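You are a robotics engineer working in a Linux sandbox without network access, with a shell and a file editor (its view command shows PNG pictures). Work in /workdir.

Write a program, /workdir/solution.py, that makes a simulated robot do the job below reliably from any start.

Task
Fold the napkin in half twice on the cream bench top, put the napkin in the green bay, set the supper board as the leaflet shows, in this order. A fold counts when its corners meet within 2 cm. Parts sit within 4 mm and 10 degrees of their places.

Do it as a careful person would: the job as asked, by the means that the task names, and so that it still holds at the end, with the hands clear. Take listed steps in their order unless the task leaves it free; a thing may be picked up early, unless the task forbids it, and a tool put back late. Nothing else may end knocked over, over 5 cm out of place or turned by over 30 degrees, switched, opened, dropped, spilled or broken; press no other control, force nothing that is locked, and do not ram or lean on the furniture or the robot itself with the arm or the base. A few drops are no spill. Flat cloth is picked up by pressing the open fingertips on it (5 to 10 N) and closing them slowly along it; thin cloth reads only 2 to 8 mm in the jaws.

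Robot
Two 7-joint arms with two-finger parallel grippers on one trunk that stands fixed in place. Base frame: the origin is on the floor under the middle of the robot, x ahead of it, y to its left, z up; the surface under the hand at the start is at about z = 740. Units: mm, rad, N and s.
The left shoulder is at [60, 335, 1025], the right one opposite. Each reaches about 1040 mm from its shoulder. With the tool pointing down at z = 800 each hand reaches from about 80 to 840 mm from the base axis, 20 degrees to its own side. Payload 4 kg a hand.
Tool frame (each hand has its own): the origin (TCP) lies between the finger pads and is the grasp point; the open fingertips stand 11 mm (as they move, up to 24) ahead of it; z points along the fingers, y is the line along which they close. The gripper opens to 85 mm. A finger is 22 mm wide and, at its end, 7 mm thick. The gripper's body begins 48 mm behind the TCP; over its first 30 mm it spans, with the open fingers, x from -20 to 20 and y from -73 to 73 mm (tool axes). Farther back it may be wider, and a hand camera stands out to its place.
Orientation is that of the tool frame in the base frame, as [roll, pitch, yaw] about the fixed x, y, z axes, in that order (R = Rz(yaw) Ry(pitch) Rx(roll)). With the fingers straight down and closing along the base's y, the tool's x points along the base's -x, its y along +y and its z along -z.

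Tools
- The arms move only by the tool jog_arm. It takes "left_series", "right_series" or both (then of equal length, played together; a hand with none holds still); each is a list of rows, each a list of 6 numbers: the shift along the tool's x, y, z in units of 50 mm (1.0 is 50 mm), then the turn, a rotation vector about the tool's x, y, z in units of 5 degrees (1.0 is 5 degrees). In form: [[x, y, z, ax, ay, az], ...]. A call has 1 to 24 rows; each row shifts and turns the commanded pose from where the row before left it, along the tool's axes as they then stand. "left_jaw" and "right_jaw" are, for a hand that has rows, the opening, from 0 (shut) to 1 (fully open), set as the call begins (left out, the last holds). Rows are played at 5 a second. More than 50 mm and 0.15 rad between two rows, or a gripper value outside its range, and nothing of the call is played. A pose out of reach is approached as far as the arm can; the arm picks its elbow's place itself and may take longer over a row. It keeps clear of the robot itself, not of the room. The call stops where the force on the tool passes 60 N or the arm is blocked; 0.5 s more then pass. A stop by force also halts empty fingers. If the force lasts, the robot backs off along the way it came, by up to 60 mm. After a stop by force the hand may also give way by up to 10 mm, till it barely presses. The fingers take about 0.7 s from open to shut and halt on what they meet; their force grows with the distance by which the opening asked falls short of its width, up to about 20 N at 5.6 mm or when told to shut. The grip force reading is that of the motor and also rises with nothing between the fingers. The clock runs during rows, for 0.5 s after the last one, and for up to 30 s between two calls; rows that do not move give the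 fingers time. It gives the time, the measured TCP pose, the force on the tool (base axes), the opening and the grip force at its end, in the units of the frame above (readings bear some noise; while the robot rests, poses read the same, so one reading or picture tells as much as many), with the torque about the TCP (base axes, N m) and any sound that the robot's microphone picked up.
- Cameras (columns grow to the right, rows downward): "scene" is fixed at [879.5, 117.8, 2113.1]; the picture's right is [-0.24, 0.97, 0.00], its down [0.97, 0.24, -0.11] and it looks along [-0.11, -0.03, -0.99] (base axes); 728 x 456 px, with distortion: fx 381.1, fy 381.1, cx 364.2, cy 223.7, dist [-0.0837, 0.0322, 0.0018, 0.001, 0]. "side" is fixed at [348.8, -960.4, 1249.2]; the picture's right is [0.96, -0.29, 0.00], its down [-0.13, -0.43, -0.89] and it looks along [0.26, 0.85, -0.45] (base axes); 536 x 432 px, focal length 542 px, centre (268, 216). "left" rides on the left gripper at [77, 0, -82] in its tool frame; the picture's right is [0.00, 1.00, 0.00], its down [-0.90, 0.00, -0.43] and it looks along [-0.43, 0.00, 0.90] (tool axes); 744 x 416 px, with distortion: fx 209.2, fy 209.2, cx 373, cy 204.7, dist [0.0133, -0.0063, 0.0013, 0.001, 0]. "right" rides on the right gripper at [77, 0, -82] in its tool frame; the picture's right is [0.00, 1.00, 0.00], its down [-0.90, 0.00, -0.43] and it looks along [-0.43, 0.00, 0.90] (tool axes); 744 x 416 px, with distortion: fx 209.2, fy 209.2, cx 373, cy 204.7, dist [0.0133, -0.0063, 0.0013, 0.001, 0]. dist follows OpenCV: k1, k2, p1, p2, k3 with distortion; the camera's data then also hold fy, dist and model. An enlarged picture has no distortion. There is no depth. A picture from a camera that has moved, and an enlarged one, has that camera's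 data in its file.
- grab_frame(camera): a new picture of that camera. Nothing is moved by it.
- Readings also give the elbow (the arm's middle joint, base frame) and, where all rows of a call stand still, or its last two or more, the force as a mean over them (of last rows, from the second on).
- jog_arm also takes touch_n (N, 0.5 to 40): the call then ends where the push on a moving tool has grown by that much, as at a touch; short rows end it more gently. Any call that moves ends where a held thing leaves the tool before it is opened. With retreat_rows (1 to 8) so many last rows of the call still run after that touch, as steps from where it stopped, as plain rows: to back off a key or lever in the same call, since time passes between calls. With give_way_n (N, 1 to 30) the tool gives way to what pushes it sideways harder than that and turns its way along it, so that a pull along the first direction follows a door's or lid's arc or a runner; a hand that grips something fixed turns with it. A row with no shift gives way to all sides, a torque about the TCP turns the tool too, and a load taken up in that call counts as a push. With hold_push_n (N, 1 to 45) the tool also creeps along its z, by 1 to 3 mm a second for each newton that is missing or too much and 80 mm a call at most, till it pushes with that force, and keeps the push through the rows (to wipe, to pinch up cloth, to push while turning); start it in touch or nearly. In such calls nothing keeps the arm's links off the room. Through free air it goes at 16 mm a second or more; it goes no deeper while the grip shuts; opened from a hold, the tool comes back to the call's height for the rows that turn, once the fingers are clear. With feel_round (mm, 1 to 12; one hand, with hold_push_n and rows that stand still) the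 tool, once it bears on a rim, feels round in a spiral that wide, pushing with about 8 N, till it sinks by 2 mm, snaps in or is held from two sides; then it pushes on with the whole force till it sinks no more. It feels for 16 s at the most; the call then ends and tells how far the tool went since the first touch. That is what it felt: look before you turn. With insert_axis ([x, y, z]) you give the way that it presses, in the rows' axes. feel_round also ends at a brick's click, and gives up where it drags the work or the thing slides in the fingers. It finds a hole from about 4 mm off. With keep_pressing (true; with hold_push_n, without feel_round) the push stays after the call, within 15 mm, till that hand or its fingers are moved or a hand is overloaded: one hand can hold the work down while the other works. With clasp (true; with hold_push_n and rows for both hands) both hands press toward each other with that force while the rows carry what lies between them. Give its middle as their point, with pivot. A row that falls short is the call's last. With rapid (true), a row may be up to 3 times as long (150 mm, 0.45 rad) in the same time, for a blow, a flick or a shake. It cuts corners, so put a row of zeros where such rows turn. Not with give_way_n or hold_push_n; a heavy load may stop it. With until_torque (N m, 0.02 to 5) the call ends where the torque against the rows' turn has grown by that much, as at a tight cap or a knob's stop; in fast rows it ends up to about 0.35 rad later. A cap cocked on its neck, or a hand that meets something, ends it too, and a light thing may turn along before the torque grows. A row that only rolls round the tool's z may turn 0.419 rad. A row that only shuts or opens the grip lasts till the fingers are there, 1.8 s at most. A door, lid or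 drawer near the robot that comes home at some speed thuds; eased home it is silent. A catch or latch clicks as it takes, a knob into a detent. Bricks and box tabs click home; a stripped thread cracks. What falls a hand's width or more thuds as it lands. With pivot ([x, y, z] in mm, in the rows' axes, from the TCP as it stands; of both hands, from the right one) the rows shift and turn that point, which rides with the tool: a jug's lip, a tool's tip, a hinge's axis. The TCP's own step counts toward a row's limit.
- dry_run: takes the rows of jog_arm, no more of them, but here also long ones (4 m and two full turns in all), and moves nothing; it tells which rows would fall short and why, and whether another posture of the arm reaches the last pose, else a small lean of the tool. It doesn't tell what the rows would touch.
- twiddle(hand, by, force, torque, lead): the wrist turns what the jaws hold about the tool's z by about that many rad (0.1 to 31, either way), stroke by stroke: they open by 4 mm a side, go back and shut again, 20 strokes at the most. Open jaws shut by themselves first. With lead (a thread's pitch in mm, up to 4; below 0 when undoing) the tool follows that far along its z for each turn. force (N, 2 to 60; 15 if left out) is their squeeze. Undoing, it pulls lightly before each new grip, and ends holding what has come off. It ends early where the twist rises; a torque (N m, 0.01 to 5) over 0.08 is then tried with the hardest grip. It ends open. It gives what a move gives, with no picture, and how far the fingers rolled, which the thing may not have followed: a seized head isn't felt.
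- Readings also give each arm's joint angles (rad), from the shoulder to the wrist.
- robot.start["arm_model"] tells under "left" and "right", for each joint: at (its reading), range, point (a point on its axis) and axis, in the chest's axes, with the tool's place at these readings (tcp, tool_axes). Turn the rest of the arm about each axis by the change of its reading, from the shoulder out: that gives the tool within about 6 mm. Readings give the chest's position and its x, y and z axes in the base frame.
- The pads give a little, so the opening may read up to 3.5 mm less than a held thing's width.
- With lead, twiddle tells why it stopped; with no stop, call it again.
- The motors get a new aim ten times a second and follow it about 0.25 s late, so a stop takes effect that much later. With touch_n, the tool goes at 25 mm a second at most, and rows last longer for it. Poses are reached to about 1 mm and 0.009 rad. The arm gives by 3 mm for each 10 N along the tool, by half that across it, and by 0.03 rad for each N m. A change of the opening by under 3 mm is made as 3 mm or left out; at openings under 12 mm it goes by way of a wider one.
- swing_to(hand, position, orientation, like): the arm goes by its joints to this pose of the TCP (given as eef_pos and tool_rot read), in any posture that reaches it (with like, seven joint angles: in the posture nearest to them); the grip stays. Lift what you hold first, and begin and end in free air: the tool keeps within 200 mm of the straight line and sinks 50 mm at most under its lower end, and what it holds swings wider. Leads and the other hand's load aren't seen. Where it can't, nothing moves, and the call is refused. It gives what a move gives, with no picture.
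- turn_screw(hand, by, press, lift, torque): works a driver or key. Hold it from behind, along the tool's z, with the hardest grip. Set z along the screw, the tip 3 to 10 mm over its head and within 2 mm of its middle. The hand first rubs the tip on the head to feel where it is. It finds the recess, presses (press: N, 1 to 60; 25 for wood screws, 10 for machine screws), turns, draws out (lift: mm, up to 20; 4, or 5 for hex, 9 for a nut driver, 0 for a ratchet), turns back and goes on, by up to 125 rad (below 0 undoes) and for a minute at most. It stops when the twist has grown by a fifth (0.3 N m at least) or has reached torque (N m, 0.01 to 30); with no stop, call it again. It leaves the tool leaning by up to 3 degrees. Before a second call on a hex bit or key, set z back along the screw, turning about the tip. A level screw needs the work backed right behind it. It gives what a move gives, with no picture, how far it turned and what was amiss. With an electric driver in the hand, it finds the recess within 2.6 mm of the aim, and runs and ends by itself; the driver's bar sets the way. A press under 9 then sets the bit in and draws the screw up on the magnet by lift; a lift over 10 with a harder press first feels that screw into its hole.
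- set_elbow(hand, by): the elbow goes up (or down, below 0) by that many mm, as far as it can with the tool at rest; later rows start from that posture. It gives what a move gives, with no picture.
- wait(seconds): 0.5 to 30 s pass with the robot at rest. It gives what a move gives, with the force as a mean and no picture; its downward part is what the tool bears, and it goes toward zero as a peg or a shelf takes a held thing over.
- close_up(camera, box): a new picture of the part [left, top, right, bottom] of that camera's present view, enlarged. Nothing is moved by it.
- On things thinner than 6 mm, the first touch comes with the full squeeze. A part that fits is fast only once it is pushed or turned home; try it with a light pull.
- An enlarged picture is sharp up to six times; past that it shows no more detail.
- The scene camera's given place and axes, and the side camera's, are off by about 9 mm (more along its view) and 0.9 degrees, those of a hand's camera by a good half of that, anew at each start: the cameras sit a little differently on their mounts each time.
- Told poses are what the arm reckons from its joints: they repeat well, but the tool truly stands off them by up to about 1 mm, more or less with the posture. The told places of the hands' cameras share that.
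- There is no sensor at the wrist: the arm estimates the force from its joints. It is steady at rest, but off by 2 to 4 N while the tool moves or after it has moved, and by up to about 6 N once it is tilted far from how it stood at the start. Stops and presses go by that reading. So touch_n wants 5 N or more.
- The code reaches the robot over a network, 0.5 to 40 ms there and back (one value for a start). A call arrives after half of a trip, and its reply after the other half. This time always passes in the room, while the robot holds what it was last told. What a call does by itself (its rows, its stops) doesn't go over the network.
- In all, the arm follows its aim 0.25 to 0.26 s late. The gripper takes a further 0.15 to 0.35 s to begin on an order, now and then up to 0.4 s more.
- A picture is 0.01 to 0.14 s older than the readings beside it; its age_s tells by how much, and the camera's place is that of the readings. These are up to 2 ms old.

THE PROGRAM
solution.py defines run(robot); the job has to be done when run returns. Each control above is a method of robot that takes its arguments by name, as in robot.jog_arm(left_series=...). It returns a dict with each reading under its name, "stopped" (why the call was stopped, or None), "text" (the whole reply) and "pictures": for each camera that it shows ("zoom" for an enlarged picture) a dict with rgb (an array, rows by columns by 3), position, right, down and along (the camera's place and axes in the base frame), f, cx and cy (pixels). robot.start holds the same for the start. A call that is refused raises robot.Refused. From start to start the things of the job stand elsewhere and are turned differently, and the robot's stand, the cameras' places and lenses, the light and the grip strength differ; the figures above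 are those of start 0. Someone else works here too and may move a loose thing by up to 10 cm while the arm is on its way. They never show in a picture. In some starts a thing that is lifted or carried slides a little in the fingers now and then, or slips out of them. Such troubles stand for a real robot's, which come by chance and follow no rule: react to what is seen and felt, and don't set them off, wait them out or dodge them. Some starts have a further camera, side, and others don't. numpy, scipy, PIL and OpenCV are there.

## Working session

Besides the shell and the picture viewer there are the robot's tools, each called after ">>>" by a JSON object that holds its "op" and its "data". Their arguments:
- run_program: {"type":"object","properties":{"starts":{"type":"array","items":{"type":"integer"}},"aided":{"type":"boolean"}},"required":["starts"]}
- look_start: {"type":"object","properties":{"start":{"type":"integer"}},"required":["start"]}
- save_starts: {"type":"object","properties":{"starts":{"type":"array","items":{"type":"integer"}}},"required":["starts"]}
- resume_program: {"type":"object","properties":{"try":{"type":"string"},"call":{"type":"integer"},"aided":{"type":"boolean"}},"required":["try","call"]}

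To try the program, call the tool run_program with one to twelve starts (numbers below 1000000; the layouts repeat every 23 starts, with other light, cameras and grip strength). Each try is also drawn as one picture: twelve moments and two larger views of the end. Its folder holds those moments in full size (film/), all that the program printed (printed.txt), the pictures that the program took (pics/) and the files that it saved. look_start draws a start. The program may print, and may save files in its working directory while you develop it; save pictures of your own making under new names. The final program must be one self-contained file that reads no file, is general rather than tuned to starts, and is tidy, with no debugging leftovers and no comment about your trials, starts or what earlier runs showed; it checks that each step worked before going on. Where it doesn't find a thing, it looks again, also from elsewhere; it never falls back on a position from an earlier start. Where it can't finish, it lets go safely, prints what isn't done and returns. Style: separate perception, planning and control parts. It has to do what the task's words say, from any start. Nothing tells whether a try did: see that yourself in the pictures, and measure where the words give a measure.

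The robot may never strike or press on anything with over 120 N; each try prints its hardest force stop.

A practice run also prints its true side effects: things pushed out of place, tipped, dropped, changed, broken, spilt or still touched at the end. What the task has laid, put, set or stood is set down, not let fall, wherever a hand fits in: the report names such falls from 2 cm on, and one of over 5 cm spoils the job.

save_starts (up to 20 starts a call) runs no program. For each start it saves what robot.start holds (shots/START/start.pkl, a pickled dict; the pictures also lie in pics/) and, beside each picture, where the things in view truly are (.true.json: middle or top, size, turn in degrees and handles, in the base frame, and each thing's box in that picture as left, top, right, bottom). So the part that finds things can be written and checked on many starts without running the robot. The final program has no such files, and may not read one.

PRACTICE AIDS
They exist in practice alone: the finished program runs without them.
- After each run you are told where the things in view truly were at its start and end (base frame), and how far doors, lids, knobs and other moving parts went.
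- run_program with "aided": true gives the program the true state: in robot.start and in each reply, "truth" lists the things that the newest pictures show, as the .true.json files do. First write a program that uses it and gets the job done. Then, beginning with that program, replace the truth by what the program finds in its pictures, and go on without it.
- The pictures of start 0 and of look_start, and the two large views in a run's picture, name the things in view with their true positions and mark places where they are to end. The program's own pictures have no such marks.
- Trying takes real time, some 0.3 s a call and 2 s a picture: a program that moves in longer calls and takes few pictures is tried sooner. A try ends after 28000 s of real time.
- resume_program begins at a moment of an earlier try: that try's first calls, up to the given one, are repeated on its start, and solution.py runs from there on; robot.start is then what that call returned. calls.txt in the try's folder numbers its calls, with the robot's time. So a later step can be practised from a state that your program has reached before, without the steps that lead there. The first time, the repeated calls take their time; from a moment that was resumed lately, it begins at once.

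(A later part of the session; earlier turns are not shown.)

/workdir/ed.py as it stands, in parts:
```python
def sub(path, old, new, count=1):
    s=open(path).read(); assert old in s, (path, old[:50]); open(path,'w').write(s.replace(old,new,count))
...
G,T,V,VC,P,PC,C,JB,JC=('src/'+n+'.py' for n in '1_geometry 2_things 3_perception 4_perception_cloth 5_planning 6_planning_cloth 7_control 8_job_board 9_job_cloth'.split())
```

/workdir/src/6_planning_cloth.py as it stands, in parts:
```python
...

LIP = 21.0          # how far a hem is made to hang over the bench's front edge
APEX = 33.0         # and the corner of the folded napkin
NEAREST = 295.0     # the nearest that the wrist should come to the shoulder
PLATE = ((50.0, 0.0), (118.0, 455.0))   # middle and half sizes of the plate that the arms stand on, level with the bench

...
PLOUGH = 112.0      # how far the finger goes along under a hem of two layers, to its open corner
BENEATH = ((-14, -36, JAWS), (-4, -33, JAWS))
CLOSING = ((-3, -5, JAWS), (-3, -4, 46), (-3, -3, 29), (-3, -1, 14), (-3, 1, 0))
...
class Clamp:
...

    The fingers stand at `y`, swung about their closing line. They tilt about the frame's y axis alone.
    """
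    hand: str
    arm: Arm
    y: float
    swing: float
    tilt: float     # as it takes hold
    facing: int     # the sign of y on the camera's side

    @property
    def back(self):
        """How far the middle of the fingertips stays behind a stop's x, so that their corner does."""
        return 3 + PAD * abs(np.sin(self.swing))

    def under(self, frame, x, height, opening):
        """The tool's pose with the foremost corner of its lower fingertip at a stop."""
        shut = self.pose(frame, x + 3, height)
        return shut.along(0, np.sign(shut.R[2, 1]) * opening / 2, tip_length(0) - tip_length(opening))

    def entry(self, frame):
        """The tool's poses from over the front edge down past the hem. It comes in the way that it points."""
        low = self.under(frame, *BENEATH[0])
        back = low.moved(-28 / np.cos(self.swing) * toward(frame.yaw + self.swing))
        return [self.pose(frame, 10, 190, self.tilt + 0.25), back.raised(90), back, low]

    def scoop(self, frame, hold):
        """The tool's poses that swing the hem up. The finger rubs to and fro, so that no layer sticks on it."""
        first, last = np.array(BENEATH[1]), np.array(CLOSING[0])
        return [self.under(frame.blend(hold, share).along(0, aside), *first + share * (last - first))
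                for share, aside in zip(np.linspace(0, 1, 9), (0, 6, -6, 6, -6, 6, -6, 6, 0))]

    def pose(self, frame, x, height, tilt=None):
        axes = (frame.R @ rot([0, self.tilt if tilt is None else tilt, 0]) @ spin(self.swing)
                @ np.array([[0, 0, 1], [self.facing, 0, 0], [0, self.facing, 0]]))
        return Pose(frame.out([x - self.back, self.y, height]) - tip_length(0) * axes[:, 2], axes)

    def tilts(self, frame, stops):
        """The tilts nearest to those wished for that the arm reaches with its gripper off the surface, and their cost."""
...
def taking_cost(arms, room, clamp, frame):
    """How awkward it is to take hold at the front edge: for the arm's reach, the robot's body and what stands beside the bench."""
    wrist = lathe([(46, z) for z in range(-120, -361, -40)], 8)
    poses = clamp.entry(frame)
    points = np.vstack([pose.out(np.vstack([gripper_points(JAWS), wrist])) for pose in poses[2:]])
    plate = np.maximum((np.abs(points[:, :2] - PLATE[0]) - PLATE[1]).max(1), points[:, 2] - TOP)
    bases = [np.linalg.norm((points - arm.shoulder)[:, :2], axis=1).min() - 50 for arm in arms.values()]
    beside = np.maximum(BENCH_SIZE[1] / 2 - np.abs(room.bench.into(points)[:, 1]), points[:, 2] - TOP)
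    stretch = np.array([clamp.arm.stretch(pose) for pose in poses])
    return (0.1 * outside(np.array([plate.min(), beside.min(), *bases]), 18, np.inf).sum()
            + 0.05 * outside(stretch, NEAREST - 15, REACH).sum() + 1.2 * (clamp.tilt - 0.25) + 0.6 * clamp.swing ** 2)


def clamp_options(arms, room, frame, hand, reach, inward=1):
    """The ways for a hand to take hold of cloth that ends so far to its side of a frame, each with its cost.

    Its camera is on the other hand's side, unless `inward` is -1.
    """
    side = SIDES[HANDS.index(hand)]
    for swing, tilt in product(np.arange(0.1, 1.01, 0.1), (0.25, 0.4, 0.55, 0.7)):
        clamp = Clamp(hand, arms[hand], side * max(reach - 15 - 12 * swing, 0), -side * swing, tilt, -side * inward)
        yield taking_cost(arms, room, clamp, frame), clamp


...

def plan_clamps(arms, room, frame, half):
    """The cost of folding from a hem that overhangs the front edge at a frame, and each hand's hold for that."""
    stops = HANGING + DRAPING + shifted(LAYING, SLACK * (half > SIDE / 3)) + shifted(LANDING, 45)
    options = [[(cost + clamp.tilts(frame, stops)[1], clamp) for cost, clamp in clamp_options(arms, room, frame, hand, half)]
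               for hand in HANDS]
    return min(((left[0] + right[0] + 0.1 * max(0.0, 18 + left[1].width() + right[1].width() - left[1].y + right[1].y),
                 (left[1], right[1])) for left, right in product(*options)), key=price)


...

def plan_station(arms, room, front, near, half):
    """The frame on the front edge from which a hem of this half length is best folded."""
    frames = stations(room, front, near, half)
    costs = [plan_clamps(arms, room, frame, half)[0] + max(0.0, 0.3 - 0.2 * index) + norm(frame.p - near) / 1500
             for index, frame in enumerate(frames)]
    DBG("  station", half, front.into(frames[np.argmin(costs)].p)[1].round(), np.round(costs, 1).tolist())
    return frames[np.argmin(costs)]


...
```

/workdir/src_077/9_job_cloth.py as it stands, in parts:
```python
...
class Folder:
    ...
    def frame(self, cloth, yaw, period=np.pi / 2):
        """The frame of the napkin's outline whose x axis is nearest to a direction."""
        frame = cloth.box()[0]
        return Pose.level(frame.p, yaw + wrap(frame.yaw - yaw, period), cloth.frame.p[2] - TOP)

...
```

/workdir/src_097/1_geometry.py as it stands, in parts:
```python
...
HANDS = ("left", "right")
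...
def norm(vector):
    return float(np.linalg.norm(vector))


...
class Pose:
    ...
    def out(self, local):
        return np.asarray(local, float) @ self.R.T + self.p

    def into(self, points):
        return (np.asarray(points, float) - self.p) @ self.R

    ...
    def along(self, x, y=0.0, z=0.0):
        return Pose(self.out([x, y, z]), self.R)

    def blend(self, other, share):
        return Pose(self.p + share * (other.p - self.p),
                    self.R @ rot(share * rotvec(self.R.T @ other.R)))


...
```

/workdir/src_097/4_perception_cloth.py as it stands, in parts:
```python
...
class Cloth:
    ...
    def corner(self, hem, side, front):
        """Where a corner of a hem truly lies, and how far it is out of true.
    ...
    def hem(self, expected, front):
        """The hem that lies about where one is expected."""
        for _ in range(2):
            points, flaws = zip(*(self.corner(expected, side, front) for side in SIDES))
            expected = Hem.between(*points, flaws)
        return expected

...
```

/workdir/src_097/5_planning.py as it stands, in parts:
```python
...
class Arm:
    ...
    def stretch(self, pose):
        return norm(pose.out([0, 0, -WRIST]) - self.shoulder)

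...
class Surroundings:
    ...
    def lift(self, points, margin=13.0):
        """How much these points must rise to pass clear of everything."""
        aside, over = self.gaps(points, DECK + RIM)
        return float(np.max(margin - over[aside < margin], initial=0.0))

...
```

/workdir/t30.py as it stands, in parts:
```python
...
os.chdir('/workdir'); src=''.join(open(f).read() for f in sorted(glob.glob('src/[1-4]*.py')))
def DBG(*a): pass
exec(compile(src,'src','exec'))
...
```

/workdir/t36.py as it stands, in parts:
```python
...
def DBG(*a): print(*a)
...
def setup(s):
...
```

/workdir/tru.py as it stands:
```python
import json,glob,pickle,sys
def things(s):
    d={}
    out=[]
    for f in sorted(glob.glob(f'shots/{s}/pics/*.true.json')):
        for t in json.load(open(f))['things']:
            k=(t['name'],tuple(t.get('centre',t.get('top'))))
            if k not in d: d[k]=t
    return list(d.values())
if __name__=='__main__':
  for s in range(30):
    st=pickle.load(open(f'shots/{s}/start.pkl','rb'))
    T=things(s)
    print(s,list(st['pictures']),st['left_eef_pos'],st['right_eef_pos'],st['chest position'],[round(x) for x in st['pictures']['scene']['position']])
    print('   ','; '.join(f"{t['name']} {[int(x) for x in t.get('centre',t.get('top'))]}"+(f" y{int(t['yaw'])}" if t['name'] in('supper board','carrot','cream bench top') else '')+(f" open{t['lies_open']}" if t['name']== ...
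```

View /workdir/runs/103_start118/film.png

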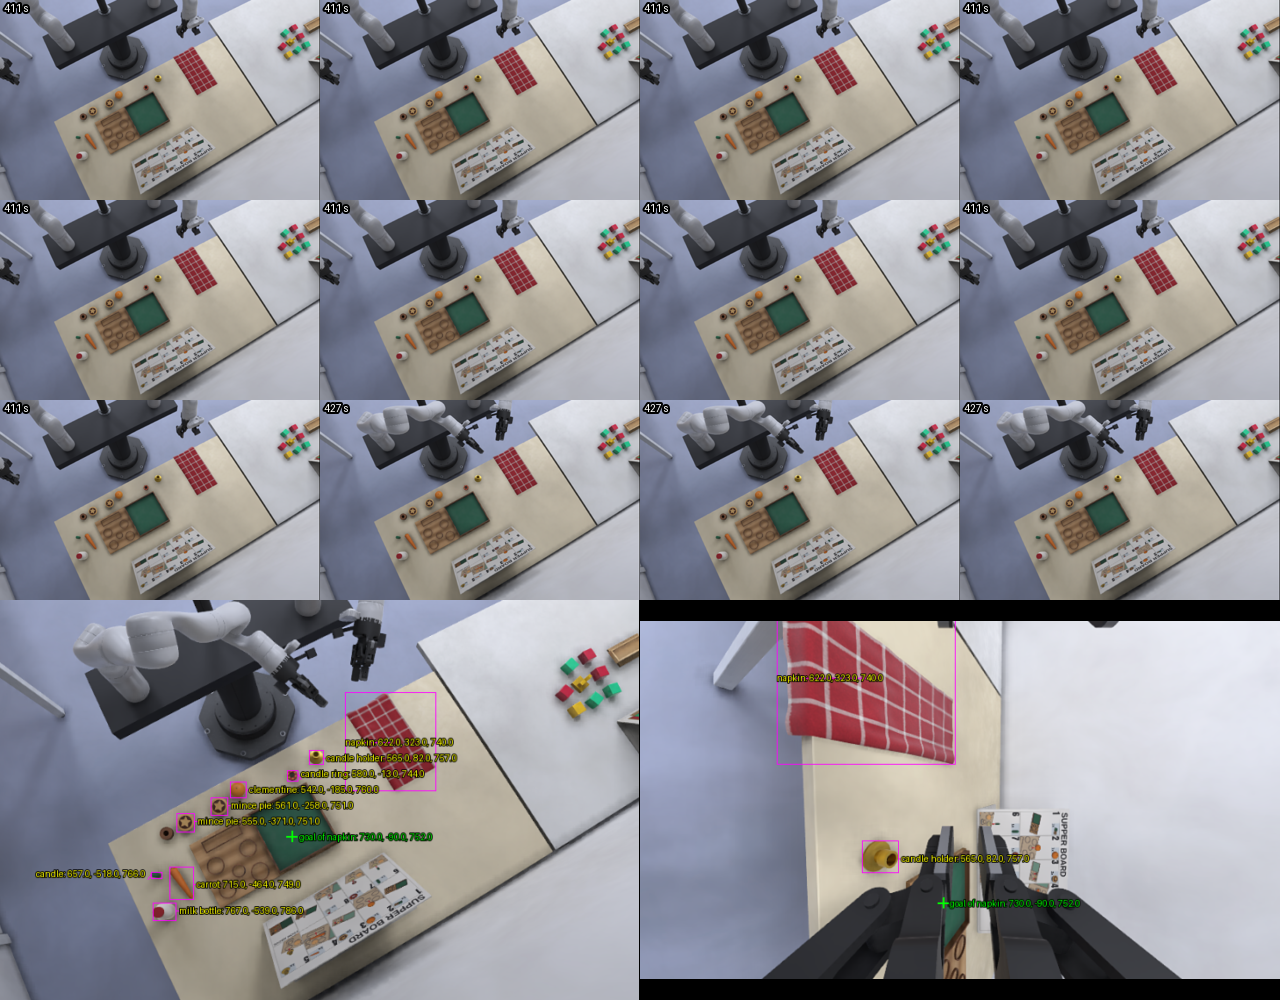

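```bash
cd /workdir && cat t37.py | head -60; ls shots | tr '\n' ' '; cat t36.py | head -40
```

```text
# mock run of the face-grasp Folder: kinematic robot, ideal cloth.  t37.py start
import sys,re,os,glob,json,pickle,time
os.chdir('/workdir'); src=open('solution.py').read().replace("open('log.txt', 'w')","sys.stdout")
exec(compile(src,'solution.py','exec'))
from tru import things
def SNAPC(*a): return ''
def PEEK(*a): return ''
SIDEV=TIPV=SNAPG=LOCAL=FRONT=PEEK
true_corners=lambda: np.zeros((4,3))
class Bot:
    Refused=KeyError
    def __init__(s,st): s.start=st; s.r={k:v for k,v in st.items() if k!='pictures'}; s.r['stopped']=None
    def jog_arm(s,**k):
        r=s.r=dict(s.r)
        for h in HANDS:
            if h+'_series' not in k: continue
            P=Pose(np.array(r[h+'_eef_pos'],float),Rotation.from_euler('xyz',r[h+'_tool_rot']).as_matrix())
            for row in k[h+'_series']:
                assert norm(row[:3])<=1.001 and norm(row[3:])*np.radians(5)<=.1501,row
                Q=P@Pose(np.array(row[:3])*50,rot(np.radians(5)*np.array(row[3:])))
                if k.get('touch_n') and Q.out([0,0,22])[2]<TOP+3: break
                P=Q; st=ARMS[h].stretch(P)
                if st>735 or st<250: print('   !! stretch',h,round(st),FR.into(P.p))
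            r[h+'_eef_pos']=P.p.tolist(); r[h+'_tool_rot']=Rotation.from_matrix(P.R).as_euler('xyz').tolist()
            if h+'_jaw' in k: r[h+'_width']=max(2.1,85*k[h+'_jaw'])
        return r
    def dry_run(s,**k):
        assert all(len(v)<=24 for v in k.values()); print('dry',[(len(v),round(sum(50*norm(r[:3]) for r in v)),round(sum(np.radians(5)*norm(r[3:]) for r in v),1)) for v in k.values()]); return {'text':'ok'}
    def swing_to(s,hand,position,orientation,like):
        r=s.r=dict(s.r); r[hand+'_eef_pos']=position; r[hand+'_tool_rot']=orientation; r[hand+'_joint angles']=like; return r
class Fake:
    red,yellow='r','y'
    def sample(s,im,pts):
        l=S['fr'].into(pts)[...,:2]; h=np.array(S['h']); ins=(np.abs(l)<h).all(-1); line=(np.abs(wrap(h-np.abs(l)-HEM,CELL))<2.5).any(-1)&(np.abs(l)<h-8).all(-1)|((np.abs(wrap(h-np.abs(l)-HEM,CELL))<2.5)&(np.abs(l)<h-8)).any(-1)&(np.abs(l)<h-5).all(-1)
        line=((np.abs(wrap(h-np.abs(l)-HEM,CELL))<2.5)&(np.abs(l)<h-8)).any(-1)&(np.abs(l)<h-4).all(-1)
        return np.where(ins&~line,1.,.05).astype(np.float32) if im=='r' else np.where(ins,0.,.2).astype(np.float32)
s=int(sys.argv[1]); T=things(s); g=lambda n:[t for t in T if t['name']==n]
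st=pickle.load(open(f'shots/{s}/start.pkl','rb'))
b=g('cream bench top')[0]; bench=Pose.level(b['top'],np.radians(b['yaw']+90)); FR=bench.along(-350)
bd=g('green bay')[0]; board=Pose.level(bd['top'],np.radians(bd['yaw'])); board=board.moved(board.R@[100,0,0])
parts=[Part(k,Pose.level(t['centre'],np.radians(t.get('yaw',0)))) for k in {s.kind for s in LEAFLET} for t in g(k.name)]
class Place: pass
place=Place(); place.bench,place.board=bench,board; place.rig=Rig(Spy(Bot(st))); ARMS=place.rig.arms
S={'fr':FR.along(300,380).turned(float(sys.argv[2]) if len(sys.argv)>2 else .3),'h':[157,157]}
place.rig.look=lambda *a,**k: Fake()
place.rig.view_past_fingers=lambda hand,point,distance: (place.rig.travel(hand, ARMS[hand].vantage(place.rig.cameras[hand], point, distance, lean=0.15, aim=0.3)),Fake())[1]
class Mock(Folder):
    def find(s): return S['fr'].p
    def locate_front(s): return FR.along(0,FR.into(s.middle)[1])
    def slide(s,ways,*a):
        super().slide(ways,*a); w=list(ways.values())
        if len(w)==2: A,B=(Hem.between(w[0][k].p,w[1][k].p).frame for k in (0,-1))
        else: A,B=w[0][0],w[0][-1]
        q=B@A.inverse()@S['fr']; S['fr']=Pose.level(q.p,q.yaw)
    def lower_hem(s,e):
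        S['fr']=e.frame.along(150); S['h']=[150,e.half]; return super().lower_hem(e)
    def double(s,hem,allowed):
        r=super().double(hem,allowed); S['fr']=r[0].frame.along(75); S['h']=[75.2,154 if hem.whole else 75.2]; return r
    def settle_in_bay(s,hand):
        S['fr']=Pose.level(board.out(BAY_MIDDLE),board.yaw).along(25); super().settle_in_bay(hand)
0 1 10 11 12 13 14 15 16 17 18 19 2 20 21 22 23 24 25 26 27 28 29 3 4 5 6 7 8 9 import glob,pickle,time,sys
src=''.join(open(f).read() for f in sorted(glob.glob('src/[1-6]*.py')))
def DBG(*a): print(*a)
exec(compile(src,'src','exec'))
from tru import things
np.set_printoptions(precision=2,suppress=True,legacy='1.25')
def setup(s):
    st=pickle.load(open(f'shots/{s}/start.pkl','rb')); th=things(s)
    arms={h:Arm(st['arm_model'][h],np.array(st['chest position'])) for h in HANDS}
    b=[t for t in th if t['name']=='cream bench top'][0]; bench=Pose.level(b['top'],np.radians(b['yaw']+90))
    bd=([t for t in th if t['name']=='supper board']+[0])[0]; bay=[t for t in th if 'bay' in t['name']][0]
    c=lambda t: np.array(t.get('centre',t.get('top')),float)
    bd=bd or {'centre':c(bay)+100*bench.R[:,1]*(1 if s%23 in (10,15) else -1)}
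    board=Pose.level(c(bd),bearing(c(bd)-c(bay)))
    parts=[Part(k,Pose.level(c(t),np.radians(t.get('yaw',0)))) for t in th for k in KINDS if k.name==t['name']]
    return arms,Room(Surroundings(bench,board,parts)),bench.along(-350),bench
if __name__=='__main__':
  for s in map(int,sys.argv[1:]):
    arms,room,front,bench=setup(s); t=time.time(); print('==',s,[front.into(a.shoulder)[:2].round() for a in arms.values()])
    for half in (157,75):
        f=plan_station(arms,room,front,front.out([150,330,0]),half); cost,cl=plan_clamps(arms,room,f,half)
        print('   ',round(cost,2),[(round(c.swing,1),c.tilt,round(taking_cost(arms,room,c,f),2),np.round(c.tilts(f,HANGING+DRAPING+LAYING)[0],1).tolist()) for c in cl])
    plan_deliveries(arms,room,front,front.out([100,300,0])); print('   t',round(time.time()-t,1))
```

```bash
cd /workdir && cat > t41.py <<'EOF'
import sys
sys.argv=sys.argv[:1]
exec(open('t36.py').read().split("if __name__")[0].replace("def DBG(*a): print(*a)","def DBG(*a): pass"))
def early(c,by,share):
    side=-np.sign(c.swing); return replace(c,y=c.y-side*by,swing=-side*np.arcsin(min(abs(np.sin(c.swing))+share*by/334,.9)))
soft=lambda c:1.2*(c.tilt-.25)+.6*c.swing**2
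for s in (0,1,2,3,5,7,9,10,13,15,19,20,21):
    arms,room,front,bench=setup(s); nap=np.array([t for t in things(s) if t['name']=='napkin'][0]['centre'],float)
    lead=min(HANDS,key=lambda h:norm(nap-arms[h].shoulder))
    f=plan_station(arms,room,front,front.out([150,330,0]),75); cost,cl=plan_clamps(arms,room,f,75)
    c=[c for c in cl if c.hand==lead][0]; o=[c for c in cl if c.hand!=lead][0]
    print(s,lead,'y',front.into(f.p)[1].round(),'cost',round(cost,2),[(round(k.swing,1),k.tilt,round(k.y),round(taking_cost(arms,room,k,f)-soft(k),2)) for k in (c,o)],
      [(round(e.swing,2),round(taking_cost(arms,room,e,f)-soft(e),2),[round(e.arm.stretch(p)) for p in e.entry(f)[::3]]) for e in (early(c,abs(c.y-o.y),k) for k in (0,.6,1))])
EOF
python3 t41.py
```

```text
0 left y 300.0 cost 0.32 [(-0.5, 0.25, 54, 0.0), (0.5, 0.25, -54, 0.0)] [(-0.5, 0.82, [270, 327]), (-0.74, 0.0, [342, 393]), (-0.93, 0.53, [400, 449])]
1 left y 172.0 cost 1.69 [(-0.8, 0.55, 50, 0.0), (0.8, 0.55, -50, 0.0)] [(-0.8, 13.35, [214, 259]), (-1.12, 4.27, [278, 342]), (-1.12, 4.21, [278, 343])]
2 left y 356.0 cost 0.32 [(-0.5, 0.25, 54, 0.0), (0.5, 0.25, -54, 0.0)] [(-0.5, 3.99, [240, 302]), (-0.74, 0.0, [309, 365]), (-0.93, 1.78, [367, 421])]
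3 left y 322.0 cost 0.39 [(-0.6, 0.25, 53, 0.0), (0.4, 0.25, -55, 0.0)] [(-0.6, 6.3, [217, 288]), (-0.86, 0.34, [289, 354]), (-1.09, 2.92, [359, 420])]
5 right y 363.0 cost 0.54 [(0.8, 0.25, -50, 0.0), (-0.1, 0.25, 59, 0.0)] [(0.8, 0.0, [414, 476]), (1.12, 0.0, [374, 450]), (1.12, 0.0, [374, 450])]
7 left y 368.0 cost 0.59 [(-0.6, 0.4, 53, 0.02), (0.4, 0.25, -55, 0.0)] [(-0.6, 7.11, [242, 270]), (-0.86, 0.0, [303, 342]), (-1.09, 1.96, [366, 414])]
9 left y 298.0 cost 0.32 [(-0.5, 0.25, 54, 0.0), (0.5, 0.25, -54, 0.0)] [(-0.5, 0.92, [269, 326]), (-0.74, 0.0, [341, 392]), (-0.93, 0.53, [399, 448])]
10 left y 349.0 cost 0.32 [(-0.5, 0.25, 54, 0.0), (0.5, 0.25, -54, 0.0)] [(-0.5, 4.43, [235, 299]), (-0.74, 0.0, [304, 361]), (-0.93, 1.78, [362, 417])]
13 left y 324.0 cost 0.39 [(-0.6, 0.25, 53, 0.0), (0.4, 0.25, -55, 0.0)] [(-0.6, 6.29, [216, 288]), (-0.86, 0.59, [289, 354]), (-1.09, 2.92, [359, 420])]
15 left y 295.0 cost 0.32 [(-0.5, 0.25, 54, 0.0), (0.5, 0.25, -54, 0.0)] [(-0.5, 0.93, [270, 326]), (-0.74, 0.0, [341, 392]), (-0.93, 0.53, [399, 448])]
19 right y 315.0 cost 0.33 [(0.6, 0.25, -53, 0.0), (-0.4, 0.25, 55, 0.0)] [(0.6, 0.0, [409, 470]), (0.86, 0.0, [343, 420]), (1.09, 0.0, [310, 399])]
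20 left y 132.0 cost 2.01 [(-0.8, 0.55, 50, 0.0), (0.8, 0.7, -50, 0.11)] [(-0.8, 12.36, [223, 266]), (-1.12, 3.48, [286, 349]), (-1.12, 3.45, [287, 350])]
21 left y 372.0 cost 0.57 [(-0.6, 0.4, 53, 0.0), (0.4, 0.25, -55, 0.0)] [(-0.6, 6.63, [245, 272]), (-0.86, 0.0, [306, 345]), (-1.09, 1.96, [369, 416])]
```

```bash
cd /workdir && cat > st1.py <<'EOF'
import sys,re,glob,json
import numpy as np
def C(l):
    m=re.findall(r'\[\[-?\d+,-?\d+,-?\d+\].*\]\]',l); return np.array(json.loads(m[-1])) if m else None
A=[];B=[]
for run in sys.argv[1:]:
  for d in sorted(glob.glob(f'runs/{run}_start*'),key=lambda d:int(d.split('start')[1])):
    try: L=open(d+'/log.txt').read().split('\n')
    except OSError: continue
    stage=1; hem=None
    for l in L:
        w=l.split()
        if not w: continue
        c=C(l)
        if w[0]=='TURNED': stage=2
        if w[0]=='delivery': stage=3
        if w[0]=='hem' and c is not None: hem=c; meas=np.array(json.loads(re.findall(r'\[\[.*?\]\]',l)[0]))
        if w[0]=='shut' and c is not None and stage==1:
            for k in range(4):
                if hem[k,0]<5: A.append((d[5:],*hem[k,[0,2]],*c[k,[0,2]]))
        if w[0]=='shut' and c is not None and stage==2:
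            i=[k for k in range(4) if hem[k,0]<20]; i.sort(key=lambda k:c[k,2]); m=meas[np.argmin(abs(meas[:,1]-hem[i[0],1]))]
            B.append((m[0],np.hypot(*hem[i[0],[0,2]]),np.hypot(*hem[i[1],[0,2]]),np.degrees(np.arctan2(-hem[i[0],0],-hem[i[0],2])),meas[:,0].sum()-m[0]))
print(len(A)); print([a for a in A if a[3]>-17 or np.degrees(np.arctan2(-a[1],-a[2]))<42])
B=np.array(B); np.set_printoptions(precision=1,suppress=True,linewidth=200); B=B[np.argsort(B[:,0])]; print(B.T); print((B[:,1]+B[:,0]).mean(),(B[:,1]+B[:,0]).std(),(B[:,2]+B[:,0]).mean(),(B[:,2]+B[:,0]).std())
EOF
python3 st1.py 089 091 092 093 | sed 's/np.int64//g; s/[()]//g'
```

```text
99
['089_start3', -11, -15, -22, -2, '089_start5', -17, -19, -27, 5, '089_start13', -16, -20, -26, 6, '089_start13', -15, -21, -26, 10, '089_start18', -16, -21, -27, 5, '089_start18', -12, -23, -27, 6, '091_start1', -16, -20, -23, 3, '091_start5', -10, -15, -21, 6, '091_start13', -8, -22, -26, 5, '093_start76', -18, -20, -27, 4, '093_start77', -15, -22, -27, 5, '093_start82', -13, -15, -24, 6, '093_start86', -14, -4, -14, 3]
[[-27.  -27.  -26.  -25.  -25.  -24.  -24.  -24.  -23.  -23.  -23.  -23.  -23.  -23.  -23.  -22.  -22.  -22.  -22.  -22.  -22.  -22.  -22.  -22.  -21.  -21.  -21.  -21.  -20.  -20.  -20.  -20.
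  -19.  -19.  -19.  -19.  -19.  -19.  -18.  -17.  -17.  -17.  -15. ]
 [ 24.1  31.4  22.2  21.6  21.3  23.3  26.2  24.8  23.6  21.6  28.8  25.   28.3  20.4  27.7  16.1  24.1  25.5  26.9  23.   27.5  23.9  20.1  26.6  24.2  23.4  23.3  19.7  21.4  19.4  21.9  18.8
   26.2  24.8  21.4  19.1  19.4  19.4  22.   20.2  21.2  24.5  20.2]
 [ 23.3  29.2  23.3  24.7  21.9  26.4  26.9  25.5  21.6  26.   26.9  25.2  25.8  25.6  26.9  18.9  25.9  24.7  26.8  23.9  25.9  25.1  21.   26.1  22.8  22.8  24.6  22.8  23.8  23.   25.6  23.3
   25.   22.5  22.4  21.9  19.1  22.8  22.4  20.2  18.7  23.2  19.1]
 [ 41.6  37.2  54.2  56.3  41.2  31.   46.5  40.1  53.6  56.3  56.3  36.9  42.1  11.3  49.4  60.3  41.6  48.2  45.   55.6  56.9  57.   63.4  55.7  60.3  50.2  46.7  24.   52.6  11.9  65.8  25.2
   72.3  43.4  37.4  47.1  78.1  55.5  92.6  81.5  70.7  78.2  81.5]
 [-23.  -17.  -20.  -16.  -22.  -21.  -21.  -23.  -25.  -16.  -19.  -21.  -22.  -21.  -22.  -18.  -18.  -20.  -21.  -23.  -23.  -21.  -21.  -20.  -21.  -22.  -20.  -21.  -20.  -20.  -19.  -19.
  -20.  -22.  -20.  -20.  -15.  -17.  -17.  -17.  -19.  -18.  -20. ]]
1.6685653013629334 3.1821844905747043 2.3394248455551008 2.3478469767731287
```

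```bash
cd /workdir
cp src_097/6_planning_cloth.py src_097/9_job_cloth.py src/ && python3 - <<'EOF'
from ed import *
sub(PC,'''LIP = 21.0          # how far a hem is made to hang over the bench's front edge
APEX = 33.0         # and the corner of the folded napkin
''','''LIP = 21.0          # how far a hem is made to hang over the bench's front edge
DOUBLE_LIP = 17.0   # and one of two layers, the lower of which droops more
APEX = 33.0         # and the corner of the folded napkin
''')
sub(PC,'''BENEATH = (''','''PLOUGH = 40.0       # a curled corner buckles if it is lifted straight, so the finger rises this far beside it
BENEATH = (''')
sub(PC,'''    facing: int     # the sign of y on the camera's side
''','''    facing: int     # the sign of y on the camera's side
    plough: float   # how far the lower finger goes along under the hem, outward to its place

    @property
    def rising(self):
        """The same where the lower finger rises. The hand gets there mostly by swinging about its wrist."""
        inward = np.sign(self.swing) * self.plough
        return replace(self, y=self.y + inward, swing=self.swing + inward / 400)
''')
sub(PC,'''        low = self.under(frame, *BENEATH[0])
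''','''        low = self.rising.under(frame, *BENEATH[0])
''')
sub(PC,'''        return [self.under(frame.blend(hold, share).along(0, aside), *first + share * (last - first))
                for share, aside in zip(np.linspace(0, 1, 9), (0, 6, -6, 6, -6, 6, -6, 6, 0))]
''','''        return [self.rising.under(frame.blend(hold, share).along(0, aside), *first + share * (last - first))
                for share, aside in zip(np.linspace(0, 1, 9), (0, 6, -6, 6, -6, 6, -6, 6, 0))] + [self.under(hold, *last)]
''')
sub(PC,'''    poses = clamp.entry(frame)
    points = np.vstack([pose.out(np.vstack([gripper''','''    poses = clamp.entry(frame) + [clamp.under(frame, *CLOSING[0])]
    points = np.vstack([pose.out(np.vstack([gripper''')
sub(PC,'''def clamp_options(arms, room, frame, hand, reach, inward=1):''','''def clamp_options(arms, room, frame, hand, reach, inward=1, plough=0.0):''')
sub(PC,'''-side * swing, tilt, -side * inward)''','''-side * swing, tilt, -side * inward, plough)''')
sub(PC,'''def plan_clamps(arms, room, frame, half):
    """The cost of folding from a hem that overhangs the front edge at a frame, and each hand's hold for that."""
''','''def plan_clamps(arms, room, frame, half, ploughing=None):
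    """The cost of folding from a hem that overhangs the front edge at a frame, and each hand's hold for that.

    Of a hem of two layers, `ploughing` is the hand at the open corner.
    """
''')
sub(PC,'''    options = [[(cost + clamp.tilts(frame, stops)[1], clamp) for cost, clamp in clamp_options(arms, room, frame, hand, half)]
               for hand in HANDS]''','''    options = [[(cost + clamp.tilts(frame, stops)[1], clamp)
                for cost, clamp in clamp_options(arms, room, frame, hand, half, plough=PLOUGH * (hand == ploughing))]
               for hand in HANDS]''')
sub(PC,'''def plan_station(arms, room, front, near, half):''','''def plan_station(arms, room, front, near, half, ploughing=None):''')
sub(PC,'''plan_clamps(arms, room, frame, half)[0] + max''','''plan_clamps(arms, room, frame, half, ploughing)[0] + max''')
EOF
cat > t41.py <<'EOF'
import sys
sys.argv=sys.argv[:1]
exec(open('t36.py').read().split("if __name__")[0].replace("def DBG(*a): print(*a)","def DBG(*a): pass"))
soft=lambda c:1.2*(c.tilt-.25)+.6*c.swing**2
for s in (0,1,2,3,4,5,7,9,10,13,15,19,20,21):
    arms,room,front,bench=setup(s); nap=np.array([t for t in things(s) if t['name']=='napkin'][0]['centre'],float)
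    lead=min(HANDS,key=lambda h:norm(nap-arms[h].shoulder)); o=[s,lead]
    for pl in (None,lead):
        f=plan_station(arms,room,front,front.out([150,330,0]),75,pl); cost,cl=plan_clamps(arms,room,f,75,pl)
        o+=['| y',front.into(f.p)[1].round(),'cost',round(cost,2),[(round(k.swing,1),k.tilt,round(taking_cost(arms,room,k,f)-soft(k),2),[round(k.arm.stretch(p)) for p in k.entry(f)[::3]]) for k in cl]]
    print(*o)
EOF
python3 t41.py
```

```text
0 left | y 300.0 cost 0.32 [(-0.5, 0.25, 0.0, [358, 401]), (0.5, 0.25, 0.0, [580, 613])] | y 300.0 cost 0.32 [(-0.5, 0.25, 0.0, [358, 401]), (0.5, 0.25, 0.0, [580, 613])]
1 left | y 172.0 cost 1.69 [(-0.8, 0.55, 0.0, [309, 341]), (0.8, 0.55, 0.0, [557, 548])] | y 172.0 cost 2.56 [(-1.0, 0.4, 0.77, [342, 391]), (0.8, 0.55, 0.0, [557, 548])]
2 left | y 356.0 cost 0.32 [(-0.5, 0.25, 0.0, [321, 369]), (0.5, 0.25, 0.0, [538, 572])] | y 356.0 cost 0.32 [(-0.5, 0.25, 0.0, [321, 369]), (0.5, 0.25, 0.0, [538, 572])]
3 left | y 322.0 cost 0.39 [(-0.6, 0.25, 0.0, [283, 340]), (0.4, 0.25, 0.0, [483, 518])] | y 362.0 cost 0.38 [(-0.5, 0.25, 0.0, [285, 341]), (0.5, 0.25, 0.0, [497, 533])]
4 left | y 332.0 cost 0.37 [(-0.6, 0.25, 0.0, [291, 346]), (0.4, 0.25, 0.0, [493, 527])] | y 372.0 cost 0.37 [(-0.5, 0.25, 0.0, [293, 347]), (0.5, 0.25, 0.0, [507, 542])]
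5 right | y 363.0 cost 0.54 [(-0.1, 0.25, 0.0, [495, 502]), (0.8, 0.25, 0.0, [306, 385])] | y 363.0 cost 0.54 [(-0.1, 0.25, 0.0, [495, 502]), (0.8, 0.25, 0.0, [306, 405])]
7 left | y 368.0 cost 0.59 [(-0.6, 0.4, 0.02, [302, 323]), (0.4, 0.25, 0.0, [480, 515])] | y 408.0 cost 0.5 [(-0.6, 0.4, 0.0, [330, 353]), (0.4, 0.25, 0.0, [517, 550])]
9 left | y 298.0 cost 0.32 [(-0.5, 0.25, 0.0, [357, 400]), (0.5, 0.25, 0.0, [579, 611])] | y 298.0 cost 0.32 [(-0.5, 0.25, 0.0, [357, 399]), (0.5, 0.25, 0.0, [579, 611])]
10 left | y 349.0 cost 0.32 [(-0.5, 0.25, 0.0, [315, 364]), (0.5, 0.25, 0.0, [532, 566])] | y 349.0 cost 0.32 [(-0.5, 0.25, 0.0, [315, 365]), (0.5, 0.25, 0.0, [532, 566])]
13 left | y 324.0 cost 0.39 [(-0.6, 0.25, 0.0, [284, 341]), (0.4, 0.25, 0.0, [485, 520])] | y 364.0 cost 0.38 [(-0.5, 0.25, 0.0, [286, 341]), (0.5, 0.25, 0.0, [499, 535])]
15 left | y 295.0 cost 0.32 [(-0.5, 0.25, 0.0, [356, 400]), (0.5, 0.25, 0.0, [575, 608])] | y 295.0 cost 0.32 [(-0.5, 0.25, 0.0, [356, 399]), (0.5, 0.25, 0.0, [575, 608])]
19 right | y 315.0 cost 0.33 [(-0.4, 0.25, 0.0, [485, 500]), (0.6, 0.25, 0.0, [302, 380])] | y 315.0 cost 0.33 [(-0.4, 0.25, 0.0, [485, 500]), (0.6, 0.25, 0.0, [302, 392])]
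20 left | y 132.0 cost 2.01 [(-0.8, 0.55, 0.0, [318, 349]), (0.8, 0.7, 0.11, [588, 566])] | y 132.0 cost 2.3 [(-1.0, 0.55, 0.01, [357, 391]), (0.8, 0.7, 0.11, [588, 566])]
21 left | y 372.0 cost 0.57 [(-0.6, 0.4, 0.0, [305, 326]), (0.4, 0.25, 0.0, [484, 519])] | y 392.0 cost 0.54 [(-0.6, 0.4, 0.0, [319, 344]), (0.4, 0.25, 0.0, [502, 536])]
```

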